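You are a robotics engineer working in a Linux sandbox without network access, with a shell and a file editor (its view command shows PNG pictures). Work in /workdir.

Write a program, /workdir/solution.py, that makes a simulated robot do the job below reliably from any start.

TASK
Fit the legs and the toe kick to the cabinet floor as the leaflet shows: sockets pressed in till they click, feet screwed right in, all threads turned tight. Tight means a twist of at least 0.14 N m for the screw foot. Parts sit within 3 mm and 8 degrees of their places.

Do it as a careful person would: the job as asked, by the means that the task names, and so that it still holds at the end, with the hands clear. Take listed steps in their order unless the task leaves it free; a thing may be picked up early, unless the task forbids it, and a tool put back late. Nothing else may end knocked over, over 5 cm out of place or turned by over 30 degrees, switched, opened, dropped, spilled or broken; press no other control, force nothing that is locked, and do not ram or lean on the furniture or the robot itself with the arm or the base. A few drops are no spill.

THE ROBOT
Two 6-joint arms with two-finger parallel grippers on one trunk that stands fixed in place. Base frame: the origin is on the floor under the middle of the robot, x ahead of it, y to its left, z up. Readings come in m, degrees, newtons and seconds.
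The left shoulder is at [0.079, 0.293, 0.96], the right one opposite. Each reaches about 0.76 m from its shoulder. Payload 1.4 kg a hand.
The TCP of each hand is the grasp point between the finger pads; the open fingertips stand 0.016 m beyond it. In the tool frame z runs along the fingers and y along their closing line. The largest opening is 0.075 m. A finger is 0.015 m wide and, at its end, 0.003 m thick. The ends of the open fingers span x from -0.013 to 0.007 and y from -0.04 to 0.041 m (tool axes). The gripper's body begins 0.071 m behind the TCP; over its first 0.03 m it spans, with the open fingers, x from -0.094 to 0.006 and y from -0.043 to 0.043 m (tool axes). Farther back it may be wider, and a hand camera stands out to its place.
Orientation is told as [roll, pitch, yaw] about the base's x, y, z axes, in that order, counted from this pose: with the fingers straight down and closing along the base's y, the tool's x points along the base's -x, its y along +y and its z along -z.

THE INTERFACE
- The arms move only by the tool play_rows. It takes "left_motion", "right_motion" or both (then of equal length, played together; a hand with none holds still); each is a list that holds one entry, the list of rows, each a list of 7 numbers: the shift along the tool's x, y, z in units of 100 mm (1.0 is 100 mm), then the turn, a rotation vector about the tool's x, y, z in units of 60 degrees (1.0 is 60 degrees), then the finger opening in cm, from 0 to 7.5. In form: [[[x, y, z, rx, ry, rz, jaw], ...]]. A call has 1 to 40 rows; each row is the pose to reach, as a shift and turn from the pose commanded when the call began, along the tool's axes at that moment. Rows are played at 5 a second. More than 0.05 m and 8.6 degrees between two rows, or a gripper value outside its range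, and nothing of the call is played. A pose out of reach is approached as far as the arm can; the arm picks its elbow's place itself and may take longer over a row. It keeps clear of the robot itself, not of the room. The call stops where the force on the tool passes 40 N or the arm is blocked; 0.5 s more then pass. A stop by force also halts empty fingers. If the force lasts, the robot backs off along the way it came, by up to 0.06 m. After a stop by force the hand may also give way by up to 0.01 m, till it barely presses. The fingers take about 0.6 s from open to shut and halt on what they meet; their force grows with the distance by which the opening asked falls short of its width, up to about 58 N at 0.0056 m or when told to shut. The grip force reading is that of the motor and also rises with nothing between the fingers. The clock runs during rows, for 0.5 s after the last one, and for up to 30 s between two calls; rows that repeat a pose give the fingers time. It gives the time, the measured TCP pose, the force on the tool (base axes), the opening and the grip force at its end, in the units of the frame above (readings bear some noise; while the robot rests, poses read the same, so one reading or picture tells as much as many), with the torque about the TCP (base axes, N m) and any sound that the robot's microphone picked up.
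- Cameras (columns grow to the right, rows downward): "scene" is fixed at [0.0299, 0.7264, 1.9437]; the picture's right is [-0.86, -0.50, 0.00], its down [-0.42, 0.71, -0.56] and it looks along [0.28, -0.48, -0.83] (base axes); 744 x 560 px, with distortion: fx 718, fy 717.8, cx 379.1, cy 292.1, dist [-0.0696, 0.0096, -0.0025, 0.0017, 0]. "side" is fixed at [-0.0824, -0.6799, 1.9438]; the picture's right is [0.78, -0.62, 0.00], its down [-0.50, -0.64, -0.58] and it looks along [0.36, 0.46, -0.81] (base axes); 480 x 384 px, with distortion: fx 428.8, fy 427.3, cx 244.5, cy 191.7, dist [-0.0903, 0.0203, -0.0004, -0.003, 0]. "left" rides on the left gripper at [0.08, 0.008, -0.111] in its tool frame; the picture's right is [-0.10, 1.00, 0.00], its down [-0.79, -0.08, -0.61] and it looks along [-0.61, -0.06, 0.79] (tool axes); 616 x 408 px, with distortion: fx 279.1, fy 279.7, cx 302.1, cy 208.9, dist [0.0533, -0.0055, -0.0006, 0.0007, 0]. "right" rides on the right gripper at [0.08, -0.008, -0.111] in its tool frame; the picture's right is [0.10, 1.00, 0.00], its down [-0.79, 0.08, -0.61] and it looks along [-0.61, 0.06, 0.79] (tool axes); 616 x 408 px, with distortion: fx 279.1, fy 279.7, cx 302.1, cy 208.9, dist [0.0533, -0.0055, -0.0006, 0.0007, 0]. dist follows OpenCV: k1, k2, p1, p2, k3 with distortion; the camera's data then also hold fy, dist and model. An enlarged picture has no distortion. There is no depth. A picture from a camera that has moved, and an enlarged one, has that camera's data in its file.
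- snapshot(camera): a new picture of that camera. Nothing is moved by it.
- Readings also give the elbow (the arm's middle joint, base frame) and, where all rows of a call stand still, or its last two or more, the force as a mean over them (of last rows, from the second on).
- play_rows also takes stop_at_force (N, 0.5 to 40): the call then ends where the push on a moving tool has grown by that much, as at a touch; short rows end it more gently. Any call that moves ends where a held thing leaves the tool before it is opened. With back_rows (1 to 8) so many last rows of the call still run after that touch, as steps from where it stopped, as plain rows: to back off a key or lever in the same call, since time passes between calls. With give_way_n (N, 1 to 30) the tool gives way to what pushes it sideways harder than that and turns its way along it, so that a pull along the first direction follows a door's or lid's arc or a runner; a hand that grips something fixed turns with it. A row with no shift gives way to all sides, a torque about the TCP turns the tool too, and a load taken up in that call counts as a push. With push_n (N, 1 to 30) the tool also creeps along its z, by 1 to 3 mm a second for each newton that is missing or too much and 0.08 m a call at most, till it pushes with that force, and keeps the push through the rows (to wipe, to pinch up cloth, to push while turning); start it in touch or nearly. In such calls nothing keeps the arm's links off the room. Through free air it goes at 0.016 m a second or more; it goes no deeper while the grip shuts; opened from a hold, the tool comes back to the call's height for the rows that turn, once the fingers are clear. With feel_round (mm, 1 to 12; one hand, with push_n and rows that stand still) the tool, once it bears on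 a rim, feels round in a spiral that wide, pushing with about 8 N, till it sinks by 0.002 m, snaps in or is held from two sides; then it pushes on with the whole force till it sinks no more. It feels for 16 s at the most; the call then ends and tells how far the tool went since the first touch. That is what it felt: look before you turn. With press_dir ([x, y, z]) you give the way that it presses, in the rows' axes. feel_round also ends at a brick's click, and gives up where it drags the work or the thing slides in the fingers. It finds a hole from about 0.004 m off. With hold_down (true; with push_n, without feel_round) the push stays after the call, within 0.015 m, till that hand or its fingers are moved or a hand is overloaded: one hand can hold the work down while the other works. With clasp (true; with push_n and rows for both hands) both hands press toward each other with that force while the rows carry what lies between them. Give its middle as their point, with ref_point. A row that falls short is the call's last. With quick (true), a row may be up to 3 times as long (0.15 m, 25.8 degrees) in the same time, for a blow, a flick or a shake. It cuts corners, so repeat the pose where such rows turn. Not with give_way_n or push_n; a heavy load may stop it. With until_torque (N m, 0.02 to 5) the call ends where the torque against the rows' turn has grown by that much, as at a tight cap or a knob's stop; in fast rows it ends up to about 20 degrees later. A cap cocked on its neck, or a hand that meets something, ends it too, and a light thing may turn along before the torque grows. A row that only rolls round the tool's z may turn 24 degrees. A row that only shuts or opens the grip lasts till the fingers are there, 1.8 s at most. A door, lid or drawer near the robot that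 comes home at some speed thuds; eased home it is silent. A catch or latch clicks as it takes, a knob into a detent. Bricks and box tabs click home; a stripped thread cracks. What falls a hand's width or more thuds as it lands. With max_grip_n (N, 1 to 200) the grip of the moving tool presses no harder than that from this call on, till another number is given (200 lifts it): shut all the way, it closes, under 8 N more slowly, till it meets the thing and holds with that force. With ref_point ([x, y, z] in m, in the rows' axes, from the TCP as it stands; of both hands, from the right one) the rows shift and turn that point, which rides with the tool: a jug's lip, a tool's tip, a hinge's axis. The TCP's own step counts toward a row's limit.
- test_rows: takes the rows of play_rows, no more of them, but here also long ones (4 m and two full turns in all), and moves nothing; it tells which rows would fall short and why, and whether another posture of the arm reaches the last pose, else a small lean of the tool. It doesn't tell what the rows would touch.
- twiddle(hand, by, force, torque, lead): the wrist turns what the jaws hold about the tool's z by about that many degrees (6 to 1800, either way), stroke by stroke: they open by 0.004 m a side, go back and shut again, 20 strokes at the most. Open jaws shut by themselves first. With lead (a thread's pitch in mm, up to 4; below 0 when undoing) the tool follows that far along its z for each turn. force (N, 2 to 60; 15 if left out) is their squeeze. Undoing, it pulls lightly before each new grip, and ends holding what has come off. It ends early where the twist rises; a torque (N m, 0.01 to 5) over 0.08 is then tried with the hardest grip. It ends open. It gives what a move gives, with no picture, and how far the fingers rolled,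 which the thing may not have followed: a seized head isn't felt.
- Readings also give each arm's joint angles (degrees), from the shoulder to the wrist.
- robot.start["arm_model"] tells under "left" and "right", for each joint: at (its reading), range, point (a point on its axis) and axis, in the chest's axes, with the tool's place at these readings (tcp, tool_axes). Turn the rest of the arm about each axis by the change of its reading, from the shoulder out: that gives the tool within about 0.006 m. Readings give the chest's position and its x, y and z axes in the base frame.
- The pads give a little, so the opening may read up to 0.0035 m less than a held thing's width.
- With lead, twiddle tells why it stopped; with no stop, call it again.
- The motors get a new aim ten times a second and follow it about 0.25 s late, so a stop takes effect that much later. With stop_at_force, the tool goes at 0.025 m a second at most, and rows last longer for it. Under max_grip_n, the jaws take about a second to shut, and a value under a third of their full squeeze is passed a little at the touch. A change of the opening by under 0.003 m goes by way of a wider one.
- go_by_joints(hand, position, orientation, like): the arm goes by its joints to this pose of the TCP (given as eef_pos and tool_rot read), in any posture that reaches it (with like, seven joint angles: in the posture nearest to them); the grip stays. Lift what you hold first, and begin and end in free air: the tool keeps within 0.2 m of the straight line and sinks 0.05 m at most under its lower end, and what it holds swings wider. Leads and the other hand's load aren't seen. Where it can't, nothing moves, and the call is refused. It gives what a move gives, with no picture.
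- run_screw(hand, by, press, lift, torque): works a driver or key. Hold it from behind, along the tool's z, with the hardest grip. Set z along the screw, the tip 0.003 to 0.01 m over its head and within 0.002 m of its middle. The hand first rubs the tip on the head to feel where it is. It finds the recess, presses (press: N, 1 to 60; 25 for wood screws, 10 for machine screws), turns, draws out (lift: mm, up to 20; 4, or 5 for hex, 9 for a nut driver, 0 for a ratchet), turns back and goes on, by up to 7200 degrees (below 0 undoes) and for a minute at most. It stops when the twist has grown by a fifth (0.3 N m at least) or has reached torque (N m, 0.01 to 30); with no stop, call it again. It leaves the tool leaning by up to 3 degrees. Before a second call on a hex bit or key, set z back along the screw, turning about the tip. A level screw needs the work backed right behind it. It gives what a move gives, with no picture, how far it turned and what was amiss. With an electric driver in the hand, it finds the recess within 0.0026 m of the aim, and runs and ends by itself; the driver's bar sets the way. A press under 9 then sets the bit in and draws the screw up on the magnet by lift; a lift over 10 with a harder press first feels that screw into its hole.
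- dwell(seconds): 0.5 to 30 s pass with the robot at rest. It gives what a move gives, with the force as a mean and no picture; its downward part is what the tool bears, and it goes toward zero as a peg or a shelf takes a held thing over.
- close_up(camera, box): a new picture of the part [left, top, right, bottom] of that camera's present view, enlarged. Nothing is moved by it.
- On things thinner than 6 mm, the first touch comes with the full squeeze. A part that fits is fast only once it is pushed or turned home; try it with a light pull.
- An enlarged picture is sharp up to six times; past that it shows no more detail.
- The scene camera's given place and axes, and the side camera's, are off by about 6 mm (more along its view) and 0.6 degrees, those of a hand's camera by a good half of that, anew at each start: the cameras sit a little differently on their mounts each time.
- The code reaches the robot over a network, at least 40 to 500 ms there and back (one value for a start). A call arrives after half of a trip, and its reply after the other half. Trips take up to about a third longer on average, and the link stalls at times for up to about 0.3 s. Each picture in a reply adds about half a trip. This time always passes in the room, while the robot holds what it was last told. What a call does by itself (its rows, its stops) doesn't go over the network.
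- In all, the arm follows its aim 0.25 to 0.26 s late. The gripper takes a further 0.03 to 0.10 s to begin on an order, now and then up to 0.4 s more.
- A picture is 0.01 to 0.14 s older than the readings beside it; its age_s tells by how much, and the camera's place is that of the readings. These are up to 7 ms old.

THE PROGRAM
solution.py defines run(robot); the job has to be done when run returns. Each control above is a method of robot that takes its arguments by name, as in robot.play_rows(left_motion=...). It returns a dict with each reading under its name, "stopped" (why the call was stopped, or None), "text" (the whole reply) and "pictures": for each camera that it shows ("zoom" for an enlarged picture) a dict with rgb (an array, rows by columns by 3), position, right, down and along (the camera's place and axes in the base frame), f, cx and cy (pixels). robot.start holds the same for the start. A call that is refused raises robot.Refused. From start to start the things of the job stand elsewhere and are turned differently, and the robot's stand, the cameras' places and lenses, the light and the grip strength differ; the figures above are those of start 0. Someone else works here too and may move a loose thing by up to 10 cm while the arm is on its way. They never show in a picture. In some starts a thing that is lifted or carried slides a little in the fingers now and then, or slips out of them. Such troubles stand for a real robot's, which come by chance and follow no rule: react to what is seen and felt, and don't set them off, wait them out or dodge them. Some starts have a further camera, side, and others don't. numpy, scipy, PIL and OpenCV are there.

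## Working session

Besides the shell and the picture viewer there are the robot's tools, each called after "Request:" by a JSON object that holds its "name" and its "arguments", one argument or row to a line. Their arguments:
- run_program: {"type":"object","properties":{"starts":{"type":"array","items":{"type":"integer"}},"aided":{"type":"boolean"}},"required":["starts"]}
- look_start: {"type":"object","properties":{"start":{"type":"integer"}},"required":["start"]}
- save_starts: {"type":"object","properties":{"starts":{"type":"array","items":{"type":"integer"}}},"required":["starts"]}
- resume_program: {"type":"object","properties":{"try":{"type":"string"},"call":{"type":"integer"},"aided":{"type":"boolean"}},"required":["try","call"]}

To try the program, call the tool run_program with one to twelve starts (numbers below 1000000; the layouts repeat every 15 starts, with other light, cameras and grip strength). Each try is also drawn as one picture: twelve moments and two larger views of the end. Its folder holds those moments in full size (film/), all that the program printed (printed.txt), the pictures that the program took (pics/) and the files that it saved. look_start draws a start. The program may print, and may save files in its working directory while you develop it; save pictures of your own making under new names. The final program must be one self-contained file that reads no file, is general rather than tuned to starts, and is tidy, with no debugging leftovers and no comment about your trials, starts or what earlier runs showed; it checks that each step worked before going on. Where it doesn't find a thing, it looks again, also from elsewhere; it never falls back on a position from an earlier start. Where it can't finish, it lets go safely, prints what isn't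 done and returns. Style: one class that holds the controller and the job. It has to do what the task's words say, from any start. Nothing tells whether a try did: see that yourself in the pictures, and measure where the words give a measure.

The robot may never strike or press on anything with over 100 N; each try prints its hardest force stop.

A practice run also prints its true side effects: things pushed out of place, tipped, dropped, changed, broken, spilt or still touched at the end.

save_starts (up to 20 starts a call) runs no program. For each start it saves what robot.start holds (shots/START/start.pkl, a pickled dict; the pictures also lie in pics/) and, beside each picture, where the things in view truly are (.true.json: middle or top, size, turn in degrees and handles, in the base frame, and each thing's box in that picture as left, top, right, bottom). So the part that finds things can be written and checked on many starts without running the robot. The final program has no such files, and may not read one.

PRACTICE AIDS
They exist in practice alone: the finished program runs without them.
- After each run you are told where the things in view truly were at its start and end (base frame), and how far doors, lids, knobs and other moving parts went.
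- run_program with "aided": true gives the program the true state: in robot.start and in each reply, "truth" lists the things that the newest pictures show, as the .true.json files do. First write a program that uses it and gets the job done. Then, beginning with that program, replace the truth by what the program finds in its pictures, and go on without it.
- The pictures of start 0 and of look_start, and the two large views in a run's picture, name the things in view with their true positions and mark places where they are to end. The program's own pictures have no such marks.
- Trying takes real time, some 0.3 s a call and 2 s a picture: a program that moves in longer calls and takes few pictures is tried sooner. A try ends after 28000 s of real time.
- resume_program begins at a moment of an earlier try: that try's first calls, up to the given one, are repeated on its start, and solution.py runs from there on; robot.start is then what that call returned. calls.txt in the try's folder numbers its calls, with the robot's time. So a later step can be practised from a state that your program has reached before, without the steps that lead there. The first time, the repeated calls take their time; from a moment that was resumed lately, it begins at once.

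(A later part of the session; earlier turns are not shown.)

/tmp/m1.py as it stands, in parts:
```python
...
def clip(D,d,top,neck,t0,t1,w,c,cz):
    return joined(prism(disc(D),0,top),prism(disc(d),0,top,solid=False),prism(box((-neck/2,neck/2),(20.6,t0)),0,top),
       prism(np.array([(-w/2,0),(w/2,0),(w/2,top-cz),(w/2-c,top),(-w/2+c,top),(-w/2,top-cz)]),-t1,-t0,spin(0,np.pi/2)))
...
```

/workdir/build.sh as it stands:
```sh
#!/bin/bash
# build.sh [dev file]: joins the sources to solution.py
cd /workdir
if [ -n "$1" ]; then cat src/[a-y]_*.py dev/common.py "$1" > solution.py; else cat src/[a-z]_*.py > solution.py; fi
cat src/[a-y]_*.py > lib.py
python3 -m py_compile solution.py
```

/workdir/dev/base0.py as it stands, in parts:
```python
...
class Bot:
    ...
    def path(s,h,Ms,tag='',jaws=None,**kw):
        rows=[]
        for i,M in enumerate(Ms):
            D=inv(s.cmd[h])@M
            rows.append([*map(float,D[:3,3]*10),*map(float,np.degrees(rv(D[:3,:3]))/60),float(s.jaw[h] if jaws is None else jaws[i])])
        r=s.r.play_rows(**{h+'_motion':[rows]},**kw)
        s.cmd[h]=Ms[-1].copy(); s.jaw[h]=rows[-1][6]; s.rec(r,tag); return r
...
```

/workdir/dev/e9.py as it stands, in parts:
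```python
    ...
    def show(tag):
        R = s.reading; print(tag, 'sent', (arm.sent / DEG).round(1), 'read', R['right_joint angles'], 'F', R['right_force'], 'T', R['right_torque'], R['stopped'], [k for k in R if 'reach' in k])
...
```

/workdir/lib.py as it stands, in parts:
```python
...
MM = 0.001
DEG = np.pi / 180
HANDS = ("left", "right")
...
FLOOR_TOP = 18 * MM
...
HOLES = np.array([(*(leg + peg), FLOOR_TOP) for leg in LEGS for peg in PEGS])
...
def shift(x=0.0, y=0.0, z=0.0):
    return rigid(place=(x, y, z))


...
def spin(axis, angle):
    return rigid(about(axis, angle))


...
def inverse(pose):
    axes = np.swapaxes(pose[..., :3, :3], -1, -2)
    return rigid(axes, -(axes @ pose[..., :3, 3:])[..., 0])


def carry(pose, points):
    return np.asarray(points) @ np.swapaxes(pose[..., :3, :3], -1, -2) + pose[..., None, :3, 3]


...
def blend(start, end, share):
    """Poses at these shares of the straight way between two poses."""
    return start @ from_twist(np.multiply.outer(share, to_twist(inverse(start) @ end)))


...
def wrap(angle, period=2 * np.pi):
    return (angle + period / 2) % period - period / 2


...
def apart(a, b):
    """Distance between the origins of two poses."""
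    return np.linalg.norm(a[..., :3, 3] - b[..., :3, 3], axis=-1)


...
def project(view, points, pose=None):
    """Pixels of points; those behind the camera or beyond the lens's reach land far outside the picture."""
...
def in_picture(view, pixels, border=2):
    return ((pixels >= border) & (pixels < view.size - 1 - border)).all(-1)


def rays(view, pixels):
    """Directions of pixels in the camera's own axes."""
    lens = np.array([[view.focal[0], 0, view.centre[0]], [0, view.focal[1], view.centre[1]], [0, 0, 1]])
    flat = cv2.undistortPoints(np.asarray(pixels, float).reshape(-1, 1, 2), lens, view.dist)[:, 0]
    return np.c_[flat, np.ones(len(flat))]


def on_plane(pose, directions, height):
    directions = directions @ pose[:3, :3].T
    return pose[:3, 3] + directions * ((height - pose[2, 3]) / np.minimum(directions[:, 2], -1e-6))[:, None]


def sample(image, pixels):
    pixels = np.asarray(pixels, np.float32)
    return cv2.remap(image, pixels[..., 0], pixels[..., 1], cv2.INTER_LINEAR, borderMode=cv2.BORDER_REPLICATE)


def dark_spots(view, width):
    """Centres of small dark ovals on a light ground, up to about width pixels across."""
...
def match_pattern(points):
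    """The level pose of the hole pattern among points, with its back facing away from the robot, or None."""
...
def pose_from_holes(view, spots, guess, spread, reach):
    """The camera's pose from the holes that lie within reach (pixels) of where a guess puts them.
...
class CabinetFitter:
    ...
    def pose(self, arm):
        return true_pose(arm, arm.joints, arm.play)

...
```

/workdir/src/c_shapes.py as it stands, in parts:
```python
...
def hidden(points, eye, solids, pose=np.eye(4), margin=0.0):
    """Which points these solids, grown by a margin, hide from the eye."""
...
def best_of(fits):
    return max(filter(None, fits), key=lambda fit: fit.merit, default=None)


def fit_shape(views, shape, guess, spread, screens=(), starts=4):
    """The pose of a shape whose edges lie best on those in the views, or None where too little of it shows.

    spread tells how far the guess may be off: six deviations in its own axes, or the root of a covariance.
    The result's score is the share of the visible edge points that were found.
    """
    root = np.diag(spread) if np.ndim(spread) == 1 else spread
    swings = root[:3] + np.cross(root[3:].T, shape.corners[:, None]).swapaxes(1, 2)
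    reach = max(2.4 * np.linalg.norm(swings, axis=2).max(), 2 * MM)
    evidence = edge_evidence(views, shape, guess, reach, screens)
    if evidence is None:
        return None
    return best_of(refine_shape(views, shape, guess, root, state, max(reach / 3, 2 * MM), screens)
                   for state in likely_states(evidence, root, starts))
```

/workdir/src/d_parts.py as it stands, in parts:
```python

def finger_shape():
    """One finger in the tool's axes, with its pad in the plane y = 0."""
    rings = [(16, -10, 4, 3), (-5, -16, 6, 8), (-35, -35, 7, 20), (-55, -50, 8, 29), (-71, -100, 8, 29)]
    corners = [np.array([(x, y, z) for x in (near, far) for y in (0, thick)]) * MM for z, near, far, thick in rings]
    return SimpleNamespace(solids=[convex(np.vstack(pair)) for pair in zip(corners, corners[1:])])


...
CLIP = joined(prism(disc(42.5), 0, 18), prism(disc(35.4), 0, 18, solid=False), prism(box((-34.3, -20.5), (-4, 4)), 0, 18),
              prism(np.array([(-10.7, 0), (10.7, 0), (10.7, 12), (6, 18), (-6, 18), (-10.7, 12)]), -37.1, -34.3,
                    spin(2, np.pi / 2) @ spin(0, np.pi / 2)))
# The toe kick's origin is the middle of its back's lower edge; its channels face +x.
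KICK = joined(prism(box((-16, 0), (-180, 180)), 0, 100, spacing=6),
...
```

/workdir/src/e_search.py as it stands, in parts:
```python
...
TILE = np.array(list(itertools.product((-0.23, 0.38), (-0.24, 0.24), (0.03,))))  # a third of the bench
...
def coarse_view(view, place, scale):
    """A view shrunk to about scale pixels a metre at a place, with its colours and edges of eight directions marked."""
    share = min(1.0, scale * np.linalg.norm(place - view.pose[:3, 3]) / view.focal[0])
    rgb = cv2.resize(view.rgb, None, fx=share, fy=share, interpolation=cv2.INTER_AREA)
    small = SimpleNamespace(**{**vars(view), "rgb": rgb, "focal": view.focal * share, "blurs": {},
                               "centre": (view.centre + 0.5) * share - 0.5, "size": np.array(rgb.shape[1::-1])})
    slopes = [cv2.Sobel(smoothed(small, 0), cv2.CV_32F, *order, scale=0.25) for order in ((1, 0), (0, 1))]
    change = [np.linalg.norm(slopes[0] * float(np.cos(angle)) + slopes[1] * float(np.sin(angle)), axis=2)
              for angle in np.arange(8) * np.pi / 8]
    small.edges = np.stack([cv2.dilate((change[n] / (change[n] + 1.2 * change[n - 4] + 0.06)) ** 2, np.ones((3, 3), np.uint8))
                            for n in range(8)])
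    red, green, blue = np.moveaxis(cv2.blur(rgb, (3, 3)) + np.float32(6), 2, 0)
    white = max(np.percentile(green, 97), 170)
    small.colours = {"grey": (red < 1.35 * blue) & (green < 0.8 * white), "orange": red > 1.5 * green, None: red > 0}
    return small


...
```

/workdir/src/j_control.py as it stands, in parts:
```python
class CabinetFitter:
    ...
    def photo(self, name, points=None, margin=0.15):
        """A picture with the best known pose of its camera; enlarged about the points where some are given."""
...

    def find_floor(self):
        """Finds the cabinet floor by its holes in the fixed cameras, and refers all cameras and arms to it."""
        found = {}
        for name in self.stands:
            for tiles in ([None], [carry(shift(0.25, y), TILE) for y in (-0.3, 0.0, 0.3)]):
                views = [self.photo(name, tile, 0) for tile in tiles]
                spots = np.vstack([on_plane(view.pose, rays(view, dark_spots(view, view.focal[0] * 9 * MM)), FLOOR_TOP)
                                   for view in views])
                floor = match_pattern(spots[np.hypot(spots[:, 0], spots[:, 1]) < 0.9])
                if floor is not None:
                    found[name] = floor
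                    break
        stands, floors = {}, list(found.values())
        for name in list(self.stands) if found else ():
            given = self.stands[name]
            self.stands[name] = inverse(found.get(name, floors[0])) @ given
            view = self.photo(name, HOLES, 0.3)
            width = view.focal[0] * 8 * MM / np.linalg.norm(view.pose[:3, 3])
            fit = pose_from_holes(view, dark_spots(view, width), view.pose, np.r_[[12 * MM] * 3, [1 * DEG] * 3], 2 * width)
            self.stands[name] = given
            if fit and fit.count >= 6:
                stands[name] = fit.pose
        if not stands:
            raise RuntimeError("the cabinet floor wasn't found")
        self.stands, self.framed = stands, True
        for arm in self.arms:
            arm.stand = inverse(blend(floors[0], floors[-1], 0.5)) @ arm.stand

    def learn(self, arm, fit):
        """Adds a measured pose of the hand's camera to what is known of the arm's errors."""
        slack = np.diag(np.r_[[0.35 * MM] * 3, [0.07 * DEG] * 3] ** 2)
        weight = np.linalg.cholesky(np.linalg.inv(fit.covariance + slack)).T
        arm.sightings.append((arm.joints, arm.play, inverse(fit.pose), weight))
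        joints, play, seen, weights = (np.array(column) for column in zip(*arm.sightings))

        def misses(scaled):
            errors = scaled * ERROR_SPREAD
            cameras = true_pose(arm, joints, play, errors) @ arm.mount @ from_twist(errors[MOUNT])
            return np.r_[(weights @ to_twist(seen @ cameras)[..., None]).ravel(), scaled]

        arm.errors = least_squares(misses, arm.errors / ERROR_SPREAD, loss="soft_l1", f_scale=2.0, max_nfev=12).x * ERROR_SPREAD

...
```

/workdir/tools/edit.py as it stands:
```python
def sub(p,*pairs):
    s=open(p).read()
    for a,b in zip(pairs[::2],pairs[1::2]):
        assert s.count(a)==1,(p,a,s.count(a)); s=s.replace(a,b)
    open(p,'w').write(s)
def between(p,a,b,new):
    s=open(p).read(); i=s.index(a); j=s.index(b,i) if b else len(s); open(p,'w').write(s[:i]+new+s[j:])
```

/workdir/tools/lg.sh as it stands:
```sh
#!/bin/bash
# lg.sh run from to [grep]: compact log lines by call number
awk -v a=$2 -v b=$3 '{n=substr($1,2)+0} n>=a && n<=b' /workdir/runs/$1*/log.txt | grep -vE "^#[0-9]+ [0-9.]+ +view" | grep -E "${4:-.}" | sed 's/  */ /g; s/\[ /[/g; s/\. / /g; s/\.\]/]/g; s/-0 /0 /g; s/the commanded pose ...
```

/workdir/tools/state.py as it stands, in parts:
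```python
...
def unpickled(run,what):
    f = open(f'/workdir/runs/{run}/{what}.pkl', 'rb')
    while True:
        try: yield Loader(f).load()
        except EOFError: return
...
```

```bash
cd /workdir; cp -r src old/src_022; cat > /tmp/cnt.py <<'EOF'
import sys; sys.path.insert(0,'/workdir/tools')
from state import *
import os
for run in sorted(os.path.basename(p) for p in glob.glob('/workdir/runs/02[12]_start*')+glob.glob('/workdir/runs/019_start*')):
    V=[]
    for d in unpickled(run,'views'):
        if d['name'] in HANDS or d['number']>10: break
        d['rgb']=cv2.imdecode(d.pop('jpg'),1); d['blurs']={}; V.append(SimpleNamespace(**d))
    row=[]
    for v in V[:2]:
        spots=on_plane(v.pose, rays(v, dark_spots(v, v.focal[0] * 9 * MM)), FLOOR_TOP)
        fl=match_pattern(spots[np.hypot(spots[:, 0], spots[:, 1]) < 0.9])
        row.append((v.name,None if fl is None else (fl[:2,3]*1000).round().astype(int).tolist()))
    for v in V[2:]:
        if not v.dist.any() and np.linalg.norm(project(v,np.zeros((1,3)))[0]-v.size/2)<60:
            width = v.focal[0] * 8 * MM / np.linalg.norm(v.pose[:3, 3])
            fit = pose_from_holes(v, dark_spots(v, width), v.pose, np.r_[[12 * MM] * 3, [1 * DEG] * 3], 2 * width)
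            row.append((v.name,fit and fit.count))
    print(run,row)
EOF
export OMP_NUM_THREADS=1 OPENBLAS_NUM_THREADS=1; timeout 550 python3 /tmp/cnt.py | tr -d "'()"
```

```text
019_start45 [scene, [470, -22], side, [455, -19], scene, 14, side, 15]
019_start46 [scene, [383, -72], side, None, scene, 16, side, 16]
019_start48 [scene, [405, -13], side, [397, -25], scene, 16, side, 16]
019_start49 [scene, [497, -64], side, [485, -78], scene, 16, side, 16]
019_start51 [scene, [395, 38], side, [399, 30], scene, 16, side, 16]
019_start53 [scene, [439, 60], side, [451, 81], scene, 16, side, 16]
019_start54 [scene, [460, -72], side, [450, -71], scene, 16, side, 16]
019_start55 [scene, [350, -30], side, [353, -15], scene, 16, side, 16]
019_start56 [scene, [400, 1], side, [402, -24], scene, 16, side, 16]
019_start57 [scene, [493, -137], side, None, scene, 16, side, 16]
019_start58 [scene, [386, -30], side, [394, -28], scene, 16, side, 16]
019_start59 [scene, [452, 0], side, None, scene, 16, side, 16]
021_start52 [scene, [337, -368], side, [331, -362], scene, 16, side, 16]
021_start60 [scene, [458, 2], side, None, scene, 15, side, 15]
021_start61 [scene, [391, -83], side, [398, -70], scene, 16, side, 16]
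021_start62 [scene, [390, -119], side, None, scene, 16, side, 16]
021_start64 [scene, [505, -82], side, None, scene, 16, side, 16]
021_start65 [scene, [401, -66], side, [400, -77], scene, 16, side, 16]
021_start67 [scene, [335, -369], side, [333, -370], scene, 16, side, 16]
021_start68 [scene, [429, 89], side, [439, 83], scene, 16, side, 16]
021_start69 [scene, [434, -63], side, None, scene, 16, side, 16]
021_start71 [scene, [388, -20], side, [408, -14], scene, 16, side, 15]
021_start72 [scene, [509, -125], side, None, scene, 16, side, 16]
021_start73 [scene, [393, -29], side, [397, -16], scene, 16, side, 16]
022_start60 [scene, [458, 2], side, None, scene, 15, side, 15]
022_start63 [scene, [412, -29], side, [398, -20], scene, 16, side, 16]
022_start66 [scene, [403, 36], side, [402, 19], scene, 16, side, 16]
022_start67 [scene, [335, -369], side, [333, -370], scene, 16, side, 16]
022_start70 [scene, [355, -28], side, [352, -20], scene, 16, side, 16]
022_start73 [scene, [393, -29], side, [397, -16], scene, 16, side, 16]
022_start74 [scene, [461, -7], side, None, scene, 16, side, 8]
022_start79 [scene, [504, -78], side, None, scene, 16, side, 15]
022_start83 [scene, [479, 81], side, [456, 78], scene, 16, side, 16]
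022_start84 [scene, [472, -68], side, [447, -70], scene, 16, side, 16]
022_start86 [scene, [387, -7], side, [405, -37], scene, 16, side, 16]
022_start87 [scene, [480, -127], side, [501, -107], scene, 16, side, 16]
```

```bash
cd /workdir; cat src/f_plan.py
```

```text
# -------------------------------------------------------------------------------------------------- planning
# The hand and the arm are balls (x, y, z, radius) that must keep clear of the things and of the robot itself.

def lattice(x, y, z, step):
    sides = (np.linspace(low, high, 1 + int(np.ceil((high - low) / step))) for low, high in (x, y, z))
    return np.array([(*point, 0.0) for point in itertools.product(*sides)]) * MM


FINGER_BALLS = np.vstack([lattice((near, far), (0, thick), (z, z), 30) for z, near, far, thick in (
    (16, -10, 4, 3), (5, -13, 5, 5.5), (-5, -16, 6, 8), (-20, -25, 7, 14), (-35, -35, 7, 20), (-56, -100, 8, 29))])
BODY_BALLS = np.vstack([lattice((-94, 6), (-43, 43), (-101, -62), 40), lattice((-30, 6), (-12, 12), (-62, -62), 18),
                        np.array([(-44, 0, -125, 30), (-44, 0, -166, 40), *((x, 0, -124, 8) for x in (20, 45, 70))]) * MM])
CAMERA_BALLS = lattice((-13, 13), (-13, 13), (-26, 0), 26)
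SLAB = joined(prism(box((-160, 160), (-435, 435)), 790, 860, spacing=1000))  # what the arms stand on, in the robot's base frame

HAND_ROOM = lattice((-100, 95), (-46, 46), (-206, -71), 200)[:, :3]

# A grasp is a yaw and a pitch in the thing's own axes, with the TCP a short or a longer way back from the thing's axis.
YAWS = np.arange(24) * 15 * DEG
PITCHES = np.r_[-180:-30:10, -30:80:5, 80:180:10] * DEG
BACKS = np.array([5 * MM, 11.5 * MM])
PAD = np.array([-3 * MM, 0, 0])  # the middle of the finger pads in the tool's axes
SPARE = 18 * MM  # how much wider than a thing the fingers open
RISE = 45 * MM  # how far over a place the hand arrives and leaves
NIP_RISE = 25 * MM  # the same where the arm is at full stretch
HOVER = 25 * MM  # how far over its leg a part is aimed
STAGING = 14.0  # the cost of setting a thing down and taking it anew
MOST_SETBACKS, MOST_STEPS = 30, 90
# Looks at the floor's holes: the hand's turn and pitch (degrees), and how far back from the middle and how high it is.
CALIBRATION = ((0, 0, 0.06, 0.20), (-65, 0, 0.05, 0.17), (-30, 22, 0.13, 0.19), (0, 38, 0.16, 0.17), (30, 22, 0.13, 0.19),
               (65, 0, 0.05, 0.17), (10, 8, 0.03, 0.15), (-15, 15, 0.1, 0.22), (20, 30, 0.18, 0.22), (-40, 8, 0.08, 0.2),
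               (45, 10, 0.08, 0.2), (0, 25, 0.12, 0.15))


def hand_balls(arm, gap):
    finger = FINGER_BALLS + (0, gap / 2, 0, 0)
    return np.vstack([finger, finger * (1, -1, 1, 1), BODY_BALLS, np.c_[carry(arm.mount, CAMERA_BALLS[:, :3]), np.zeros(8)]])


def load_balls(load):
    points = load.kind.shape.edges[:, :3]
    points = carry(load.grip, points[np.linspace(0, len(points) - 1, 150).astype(int)])
    return np.c_[points, np.zeros(len(points))]


def robot_shape(arm, joints, links=True):
    """Bodies that take in the robot's slab and an arm's foot, and also its links and its gripper's body."""
    corners = [arm.links.base - 0.1 * UP, arm.links.base, *(arm_points(arm.links, joints) if links else ())]
    ball = 52 * MM * unit(lattice((-1, 1), (-1, 1), (-1, 1), 1)[::2, :3] + 1e-9)
    bodies = [SLAB.corners, *(np.vstack([a + ball, b + ball]) for a, b in zip(corners, corners[1:]))]
    bodies += [carry(forward(arm.links, joints), HAND_ROOM)] * links
    return SimpleNamespace(solids=[convex(body) for body in bodies]), true_stand(arm, arm.errors)


def from_rod(points, start, end):
    start, way = start[..., None, :], (end - start)[..., None, :]
    share = np.clip(((points - start) * way).sum(-1) / (way * way).sum(-1), 0, 1)
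    return np.linalg.norm(points - start - share[..., None] * way, axis=-1)


def own_clearance(arm, joints, balls):
    """How near the balls come to the robot's slab, and to the arm's own foot and upper part."""
    links, poses = arm.links, forward(arm.links, joints)
    clear = np.full(len(joints), 30 * MM)
    low, high = SLAB.corners.min(0), SLAB.corners.max(0)
    near = poses[:, 0, 3] < high[0] + np.abs(balls[:, :3]).max() + 30 * MM
    points, elbow = carry(poses[near], balls[:, :3]), arm_points(links, joints[near])[0]
    outside = np.maximum(low - points, points - high)
    slab = np.linalg.norm(np.maximum(outside, 0), axis=-1) + np.minimum(outside.max(-1), 0)
    foot = from_rod(points, links.base - 0.1 * UP, links.base) - 46 * MM
    upper = from_rod(points, links.base + links.shoulder * unit((elbow - links.base) * (1, 1, 0)), elbow) - 43 * MM
    clear[near] = (np.min([slab, foot, upper], 0) - balls[:, 3]).min(1, initial=30 * MM)
    return clear


def clearance(arm, joints, balls, bodies):
    """How near the balls, the wrist and the forearm come to some bodies."""
    elbow, pitch, wrist = (carry(true_stand(arm, arm.errors), point) for point in arm_points(arm.links, joints))
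    motor = wrist + 70 * MM * unit(np.cross(wrist - pitch, np.cross(UP, pitch - elbow)))
    links = np.stack([motor, *(pitch + (elbow - pitch) * share for share in (0, 0.2, 0.4, 0.6))], 1)
    points = np.concatenate([carry(true_pose(arm, joints), balls[:, :3]), links], 1)
    radii = np.r_[balls[:, 3], [40 * MM] * 5]
    thin = radii < 10 * MM
    return np.minimum((distances(points[:, thin], bodies, 38 * MM) - radii[thin]).min(1),
                      (distances(points[:, ~thin], bodies, 70 * MM) - radii[~thin]).min(1))


def pose_costs(arm, poses, gap, bodies, rise=RISE, askew=8 * DEG, margin=(1 * MM, 0.0)):
    """How awkward it is for a hand to come down onto each pose; infinite where it can't, or closes too far askew."""
    costs = np.full(len(poses), np.inf)
    fits = np.nonzero((poses[:, 2, 2] < -0.2) & (np.abs(poses[:, 2, 1]) < np.sin(askew)))[0]
    (joints, room), (raised, more_room) = (joints_for(arm, shift(z=z) @ poses[fits]) for z in (0, rise))
    room = np.minimum(room, more_room)
    fits, joints, raised, room = (column[room > margin[1]] for column in (fits, joints, raised, room))
    if len(fits):
        balls = hand_balls(arm, gap)
        own = np.minimum(own_clearance(arm, joints, balls), own_clearance(arm, raised, balls))
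        clear = np.minimum(clearance(arm, joints, balls, bodies), own - 4 * MM)
        cost = (np.maximum(10 * MM - clear, 0) / (2.5 * MM)) ** 2 + (np.maximum(8 * DEG - room, 0) / (4 * DEG)) ** 2
        cost += (np.maximum(25 * MM - own, 0) / (9 * MM)) ** 2
        cost += 0.5 * joints[:, 5] ** 2 + 2 * joints[:, 4] ** 2 + 2 * (np.pi - lean(poses[fits])) ** 2
        costs[fits] = np.where(clear > margin[0], cost + 10 * (len(arm.sightings) < 5), np.inf)
    return costs


def in_sight(arm, poses, point, bodies):
    """Whether the hand's camera, with the hand at each pose, sees a point past the bodies that don't lie right at it."""
    cameras, seen = (poses @ arm.mount)[:, :3, 3], np.ones(len(poses), bool)
    for shape, pose in bodies:
        if seen.any() and 6 * MM < distances(point[None], [(shape, pose)], 0.15)[0] < 0.15:
            seen &= ~hidden(cameras, point, shape.solids, pose, 4 * MM)
    return seen


def grasp_poses(place, yaw, pitch, back):
    return tool_pose(place, yaw, pitch) @ rigid(place=-PAD - np.multiply.outer(back, UP))


def closes_freely(kind, poses, width):
    """Whether the hand, at these poses in a thing's axes, can close on it without meeting it anywhere else."""
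    balls = np.vstack([(FINGER_BALLS + (0, (width + spare) / 2, 0, 0)) * (1, side, 1, 1)
                       for spare in (9 * MM, SPARE) for side in (1, -1)] + [BODY_BALLS])
    clear = distances(carry(poses, balls[:, :3]), [(kind.shape, np.eye(4))]) - balls[:, 3] * (balls[:, 3] < 10 * MM)
    return clear.min(-1, initial=1) > 3 * MM


@lru_cache(None)
def grasps(name):
    """The grasps of a kind of thing by yaw, pitch and depth, and what speaks against each."""
    kind = KINDS[name]
    yaw, pitch, back = np.meshgrid(YAWS, PITCHES, BACKS, indexing="ij")
    poses = grasp_poses(kind.grip * UP, yaw, pitch, back)
    square_on = np.abs(wrap(yaw, np.pi / 2)) < DEG if name == "socket" else True
    liking = {"tube": 28 * DEG, "clip": 10 * DEG}.get(name, 0.0)
    costs = 3 * (back > BACKS[0]) + 1.5 * (pitch - liking) ** 2 + 6 * (name == "tube") * (np.abs(pitch) < 17 * DEG)
    return poses, np.where(closes_freely(kind, poses, kind.width) & square_on, costs, np.inf)


def grasp_table(arms, kind, pose, bodies, rise=RISE):
    """The costs of all grasps of a thing at a pose, by arm, yaw, pitch and depth."""
    poses, costs = grasps(kind.name)
    usable = np.isfinite(costs)
    table = np.full((len(arms), *costs.shape), np.inf, np.float32)
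    for number, arm in enumerate(arms):
        table[number][usable] = pose_costs(arm, pose @ poses[usable], kind.width + SPARE, bodies, rise) + costs[usable] / 2
        fits = np.isfinite(table[number])
        seen = in_sight(arm, shift(z=rise) @ pose @ poses[fits], carry(pose, [kind.middle * UP])[0], bodies)
        table[number][fits] += np.where(seen, 0, np.inf)
    return table


@lru_cache(None)
def nips(name):
    """Ways to get at an upright clip or foot from farther off than by any grasp, in its own axes, and what speaks against
    each: the shut fingertips hook into the clip's ring; the rolled hand pinches the edge of the foot's head."""
    if name == "foot":
        yaw, roll, pitch = np.array(list(itertools.product(YAWS / DEG, (-90, 90), (70, 75)))).T * DEG
        hands = tool_pose((0, 0, 34 * MM), yaw, pitch) @ spin(2, roll) @ rigid(place=-PAD - 33 * MM * UP)
        return SimpleNamespace(poses=hands, costs=6.0 * (pitch < 72 * DEG), gap=34 * MM, back=shift(z=-22 * MM), lift=5 * MM)
    yaw, roll, pitch, inset = np.array(list(itertools.product(YAWS, np.arange(-2, 3) * 45 * DEG, np.arange(25, 66, 5) * DEG,
                                                              np.array([-4, 2, 8]) * MM))).T
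    room = (17.7 * MM + inset) * np.tan(np.where(roll == 0, 85, 76) * DEG - pitch)
    hands = tool_pose(np.zeros(3), yaw, pitch) @ spin(2, roll)
    tips = carry(hands, np.vstack([FINGER_BALLS[:4, :3], FINGER_BALLS[:4, :3] * (1, -1, 1)]))
    hands[:, :2, 3] = inset[:, None] * np.c_[np.cos(yaw), np.sin(yaw)] - tips.mean(1)[:, :2]
    hands[:, 2, 3] = 18 * MM - np.clip(room - 2 * MM, 4 * MM, 8 * MM) - tips[..., 2].min(1)
    costs = np.where(room > 5 * MM, (np.maximum(12 * MM - room, 0) / (2 * MM)) ** 2 + (inset / (4 * MM)) ** 2, np.inf)
    return SimpleNamespace(poses=hands, costs=costs, gap=0.0, back=np.eye(4), lift=0.0)


def best_nip(arms, part, bodies):
    """The best way to draw a part towards an arm, along a free lane, or None."""
    if part.kind.name not in ("clip", "foot") or lean(part.pose) > 10 * DEG:
        return None
    nip, choices = nips(part.kind.name), []
    hands = part.pose @ nip.poses
    for arm in arms:
        costs = nip.costs + pose_costs(arm, hands, nip.gap, bodies, 0, np.pi / 2)
        over = shift(z=NIP_RISE) @ hands @ nip.back
        costs += pose_costs(arm, over, nip.gap, bodies, 0, np.pi / 2) / 2
        costs[~in_sight(arm, over, middle_of(part), bodies)] = np.inf
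        best = np.argsort(costs)[:min(np.isfinite(costs).sum(), 12)]
        inward = unit((carry(arm.stand, [arm.links.base])[0] - part.pose[:3, 3]) * (1, 1, 0))
        for turn, length in itertools.product(np.arange(-45, 46, 15) * DEG, (35 * MM, 50 * MM, 70 * MM)) if len(best) else ():
            lane = rigid(place=np.outer((0.5, 1), about(2, turn) @ inward * length))
            free = distances(carry(lane @ part.pose, part.kind.shape.edges[:, :3] + 5 * MM * UP), [body for body in bodies if body[0] is not BENCH]).min()
            if free > 4 * MM:
                total = costs[best] + sum(pose_costs(arm, step @ hands[best] @ nip.back, nip.gap, bodies, NIP_RISE, np.pi / 2) for step in lane) / 2
                total += (70 * MM - length * np.cos(turn)) / (3 * MM) + (30 * MM - free) / (3 * MM)
                choices.append(SimpleNamespace(cost=total.min(), arm=arm, part=part, hand=hands[best[total.argmin()]], way=lane[1, :3, 3]))
    return min((choice for choice in choices if np.isfinite(choice.cost)), key=lambda choice: choice.cost, default=None)


def blindness(grasp):
    """What speaks against a grasp for fitting: from a hand that leans far, the camera hardly sees the leg below."""
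    return np.maximum(np.arcsin(-grasp[..., 2, 0].clip(-1, 1)) - 42 * DEG, 0) / (0.6 * DEG)


def like_turns(kind):
    """Turns about its own axis that leave a thing as it is."""
    return spin(2, YAWS[::len(YAWS) // (kind.turns or len(YAWS))])


def folded(kind, table):
    """A table for a thing that may take any of its like turns; it is shorter by the yaws that are then the same."""
    return table.reshape(len(table), len(like_turns(kind)), -1, *table.shape[2:]).min(1)


def staging_costs(direct, tables, risks):
    """Given the cost of going straight to a goal from each grasp, and the tables of some resting poses, the least cost
    onward from each grasp, and from each of the resting poses."""
    held, resting_costs = direct, np.zeros(len(tables))
    for _ in range(3):
        resting_costs = (tables + held).min((1, 2, 3, 4)) + STAGING + risks
        held = np.minimum(direct, (tables + resting_costs[:, None, None, None, None]).min(0))
    return held, resting_costs


def way_up(arm, joints, height, outward):
    """Joint angles along a line that takes the hand higher. It draws in where the arm would be too short, and moves
    out by a share of the height where the hand is near the arm's foot."""
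    links = arm.links
    offset = arm_points(links, joints)[1] - links.base
    height = np.clip(0.38 - offset[2], 0, height)
    heights = np.linspace(0, height, 1 + int(np.ceil(height / 0.04)))[1:, None]
    out, up = np.hypot(*offset[:2]), offset[2] + heights
    span = links.upper + links.fore - (15 * MM if outward else 5 * MM) - np.linalg.norm(hand_offset(arm.errors)) / 2
    longest = np.sqrt(span ** 2 - up ** 2) + links.shoulder
    wanted = np.clip(out, np.minimum(out + outward * heights, 0.28), longest)
    raised = backward(links, rigid(place=(wanted / out - 1) * offset * (1, 1, 0) + heights * UP) @ forward(links, joints))[0]
    return np.vstack([joints, np.clip(raised, links.limits[:, 0] + DEG, links.limits[:, 1] - DEG)])


def through(corners, step=2 * DEG):
    """Joint angles along straight lines through the corners."""
    return np.vstack([corners[0], *(np.linspace(a, b, 2 + int(np.abs(b - a).max() / step))[1:] for a, b in zip(corners, corners[1:]))])


def find_route(arm, start, end, balls, bodies):
    """The stretches (corners in joint space) of a way that keeps well clear of everything, or as clear as may be; else None."""
    lifts = [(0, 0), *itertools.product((0.03, 0.06, 0.1, 0.15, 0.2), (0, 1))]
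    ups, downs = ([(lift[0], way_up(arm, joints, *lift)) for lift in lifts] for joints in (start, end))
    routes = []
    for (a, up), (b, down) in itertools.product(ups, downs):
        routes.append((a + b + 0.3 * abs(a - b), [up, [up[-1], down[-1]], down[::-1]]))
        for share in (0.5, 0.0, 1.0) if a == b > 0.09 else ():
            hub = start + (end - start) * share
            hub[1:5] = np.array([5, 90, 70, 0]) * DEG
            routes.append((1 + a, [up, [up[-1], hub, down[-1]], down[::-1]]))
    best, least = None, 18 * MM
    for _, stretches in sorted(routes, key=lambda route: route[0]):
        path = np.vstack([through(stretch) for stretch in stretches])
        clear = np.minimum(clearance(arm, path, balls, bodies), own_clearance(arm, path, balls) + 12 * MM)
        poses = forward(arm.links, path)
        wanted = np.minimum(np.minimum(*(clear[n] - 2 * MM + 0.25 * apart(poses, poses[n]) for n in (0, -1))), 26 * MM)
        lack = (wanted - clear).max()
        if lack < least and clear.min() > min(clear[0], clear[-1], 12 * MM) - 4 * MM:
            best, least = [stretch for stretch in stretches if len(stretch) > 1], lack - 1 * MM
            if lack <= 0:
                break
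    return best


def staging_spots(bodies, grounds, reserved, count=16):
    """Free, even places on the bench, the holders and the floor, well apart, none near the reserved ones."""
    places = np.mgrid[-0.15:0.26:0.015, -0.465:0.47:0.015, 0:1].reshape(3, -1).T
    places[:, 2] = ground_height(places, grounds)
    ring = np.c_[disc(72, 12) * MM, np.zeros(12)]
    even = (ground_height((places[:, None] + ring).reshape(-1, 3), grounds).reshape(-1, 12) == places[:, 2:]).all(1)
    standing = [(shape, pose) for shape, pose in bodies if all(shape is not ground for ground in (BENCH, FLOOR, HOLDER))]
    free = np.where(even, distances(places + 12 * MM * UP, standing, 0.09), 0)
    pockets = [(pocket, 45 * MM) for shape, pose in grounds if shape is HOLDER for pocket in carry(pose, POCKETS)]
    for place, reach in (*reserved, *pockets):
        free[np.linalg.norm(places[:, :2] - place[:2], axis=1) < reach] = 0
    spots = []
    while len(spots) < count and free.max() > 42 * MM:
        spots.append(places[(free - 0.02 * np.linalg.norm(places, axis=1) * (free > 0)).argmax()])
        free[np.linalg.norm(places - spots[-1], axis=1) < 75 * MM] = 0
    return spots
```

```bash
cd /workdir; cat tools/edit.py; cat > /tmp/ed.py <<'EOF'
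import sys; sys.path.insert(0,'/workdir/tools')
from edit import *
between('src/j_control.py', '    def find_floor(self):', '    def learn(self, arm, fit):', '''    def spot_floor(self, views):
        """The pose of the floor by the pattern of its holes in some views of one fixed camera, or None."""
        spots = np.vstack([on_plane(view.pose, rays(view, dark_spots(view, view.focal[0] * 9 * MM)), FLOOR_TOP) for view in views])
        return match_pattern(spots[np.hypot(spots[:, 0], spots[:, 1]) < 0.9])

    def sight_floor(self, name, guess):
        """Measures a fixed camera's pose by the holes of a floor that lies about at a guess; None if too few show."""
        view = self.photo(name, carry(guess, HOLES), 0.3)
        floor = self.spot_floor([view])
        floor = floor if floor is not None and apart(floor, guess) < 60 * MM else guess
        width = view.focal[0] * 8 * MM / apart(view.pose, floor)
        fit = pose_from_holes(view, dark_spots(view, width), inverse(floor) @ view.pose, np.r_[[12 * MM] * 3, [1 * DEG] * 3], 2 * width)
        return SimpleNamespace(floor=floor, **vars(fit)) if fit and fit.count >= 6 else None

    def find_floor(self):
        """Finds the cabinet floor by its holes in the fixed cameras, and refers all cameras and arms to it."""
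        tiles = [carry(shift(0.25, y), TILE) for y in (-0.3, 0.0, 0.3)]
        for areas, name in itertools.product(([None], tiles), self.stands):
            guess = self.spot_floor([self.photo(name, area, 0) for area in areas])
            fits = {other: self.sight_floor(other, guess) for other in self.stands if guess is not None}
            fits = {other: fit for other, fit in fits.items() if fit}
            if any(fit.count > len(HOLES) / 2 + 2 for fit in fits.values()):
                floors = [fit.floor for fit in fits.values()]
                self.stands, self.framed = {other: fit.pose for other, fit in fits.items()}, True
                for arm in self.arms:
                    arm.stand = inverse(blend(floors[0], floors[-1], 0.5)) @ arm.stand
                return
        raise RuntimeError("the cabinet floor wasn't found")

''')
sub('src/c_shapes.py', '''def fit_shape(views, shape, guess, spread, screens=(), starts=4):
    """The pose of a shape whose edges lie best on those in the views, or None where too little of it shows.
''', '''def fit_edges(views, shape, guess, spread, screens, starts):
    """The pose of a shape whose edges lie best on those in the views, or None where too little of it shows.
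''')
sub('src/c_shapes.py', '''def finger_shape():''', '''def tab_turn(views, pose, screens):
    """The turn of a clip about its ring that puts its tab where the views show orange; 0 where it is about there."""
    turns = wrap(np.arange(0, 360, 5) * DEG)
    points, marks = carry(pose @ spin(2, turns), TAB_POINTS).reshape(-1, 3), np.zeros(len(turns))
    for view in views:
        eye, pixels = view.pose[:3, 3], project(view, points)
        seen = in_picture(view, pixels) & ~hidden(2 * points - eye, eye, CLIP.solids[:1], pose, 1 * MM)
        for screen, screen_pose in (*view.screens, *screens):
            seen &= ~hidden(points, eye, screen.solids, screen_pose, 0.7 * MM)
        red, green, _ = sample(cv2.blur(view.rgb, (3, 3)), pixels[None])[0].T + 6.0
        marks += (np.clip((red / green - ORANGE) / 0.15, -1, 1) * seen).reshape(len(turns), -1).mean(1)
    best = (marks - 0.02 * np.abs(turns)).argmax()
    return turns[best] * (marks[best] > marks[np.abs(turns) < 12 * DEG].max() + 0.1)


def fit_shape(views, shape, guess, spread, screens=(), starts=4):
    """Like fit_edges; but a clip, whose ring fits at any turn, is also tried with its tab where its colour shows."""
    fit = fit_edges(views, shape, guess, spread, screens, starts)
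    turn = tab_turn(views, fit.pose, screens) if fit and shape is CLIP else 0
    if turn:
        spread = np.r_[[0.7 * MM] * 3, np.array([0.5, 0.5, 7]) * DEG]
        fit = best_of((fit, fit_edges(views, shape, fit.pose @ spin(2, turn), spread, screens, 3)))
    return fit


def finger_shape():''')
sub('src/d_parts.py', '''# The toe kick's origin''', '''TAB_POINTS = np.array([*itertools.product((-33, -30, -27, -24), (0,), (4, 9, 14)),
                       *itertools.product((-35.7,), (-7, -4, 4, 7), (3, 7, 11))]) * MM  # inside the clip's neck and tab
ORANGE = 1.5  # a clip shows more than this much red to its green, the bench less
# The toe kick's origin''')
sub('src/e_search.py', 'red > 1.5 * green', 'red > ORANGE * green')
EOF
python3 /tmp/ed.py; ./build.sh dev/full.py; cat dev/full.py
```

```text
def sub(p,*pairs):
    s=open(p).read()
    for a,b in zip(pairs[::2],pairs[1::2]):
        assert s.count(a)==1,(p,a,s.count(a)); s=s.replace(a,b)
    open(p,'w').write(s)
def between(p,a,b,new):
    s=open(p).read(); i=s.index(a); j=s.index(b,i) if b else len(s); open(p,'w').write(s[:i]+new+s[j:])
MOST_SETBACKS = 5
def run(robot):
    pickle.dump(robot.start, open('start.pkl', 'wb'))
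    s = Dev(robot); s.work(); s.save(); print('t', s.reading['time_s'], 'real %.0f cpu %.0f' % (time.time() - s.t0, time.process_time()))Traceback (most recent call last):
  File "/tmp/ed.py", line 38, in <module>
    sub('src/c_shapes.py', '''def finger_shape():''', '''def tab_turn(views, pose, screens):
    ~~~^^^^^^^^^^^^^^^^^^^^^^^^^^^^^^^^^^^^^^^^^^^^^^^^^^^^^^^^^^^^^^^^^^^^^^^^^^^^^^^^^^^^^
        """The turn of a clip about its ring that puts its tab where the views show orange; 0 where it is about there."""
        ^^^^^^^^^^^^^^^^^^^^^^^^^^^^^^^^^^^^^^^^^^^^^^^^^^^^^^^^^^^^^^^^^^^^^^^^^^^^^^^^^^^^^^^^^^^^^^^^^^^^^^^^^^^^^^^^^
    ...<22 lines>...
    
    
    def finger_shape():''')
    ^^^^^^^^^^^^^^^^^^^^^^^
  File "/workdir/tools/edit.py", line 4, in sub
    assert s.count(a)==1,(p,a,s.count(a)); s=s.replace(a,b)
           ^^^^^^^^^^^^^
AssertionError: ('src/c_shapes.py', 'def finger_shape():', 0)
```

```bash
cd /workdir; python3 - <<'EOF'
import re
s=open('/tmp/ed.py').read()
i=s.index("sub('src/c_shapes.py', '''def finger_shape():'''")
rest=s[i:]
rest=rest.replace("sub('src/c_shapes.py', '''def finger_shape():''', '''def tab_turn","open('src/c_shapes.py','a').write('''\n\ndef tab_turn").replace("    return fit\n\n\ndef finger_shape():''')","    return fit\n''')")
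exec("import sys; sys.path.insert(0,'/workdir/tools')\nfrom edit import *\n"+rest)
EOF
./build.sh dev/full.py; tail -32 src/c_shapes.py | head -12; head -5 src/d_parts.py; W=200 tools/lg.sh 022_start60 0 100000 'TROUBLE'; W=200 tools/lg.sh 022_start79 0 100000 'TROUBLE'; W=200 tools/lg.sh 022_start67 0 100000 'TROUBLE'
```

```text
    swings = root[:3] + np.cross(root[3:].T, shape.corners[:, None]).swapaxes(1, 2)
    reach = max(2.4 * np.linalg.norm(swings, axis=2).max(), 2 * MM)
    evidence = edge_evidence(views, shape, guess, reach, screens)
    if evidence is None:
        return None
    return best_of(refine_shape(views, shape, guess, root, state, max(reach / 3, 2 * MM), screens)
                   for state in likely_states(evidence, root, starts))


def tab_turn(views, pose, screens):
    """The turn of a clip about its ring that puts its tab where the views show orange; 0 where it is about there."""
    turns = wrap(np.arange(0, 360, 5) * DEG)


def finger_shape():
    """One finger in the tool's axes, with its pad in the plane y = 0."""
    rings = [(16, -10, 4, 3), (-5, -16, 6, 8), (-35, -35, 7, 20), (-55, -50, 8, 29), (-71, -100, 8, 29)]
#114 181.3 TROUBLE in next_step RuntimeError("the leg isn't where it was seen") ['next_step:2394', 'next_step:2301', 'advance:1774', 'deliver:1821', 'take_aim:1839']
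#325 580.7 TROUBLE in next_step RuntimeError("the hand didn't get down to the clip") ['next_step:2394', 'next_step:2301', 'advance:1772', 'fetch:1650', 'close_on:2410', 'close_on:1687']
#806 1243.6 TROUBLE in next_step RuntimeError('the right arm was stopped: stopped in row 7 (right hand): the held thing left the tool; ') ['next_step:2394', 'next_step:2303', 'hang_kick:2196', 'take_k
```

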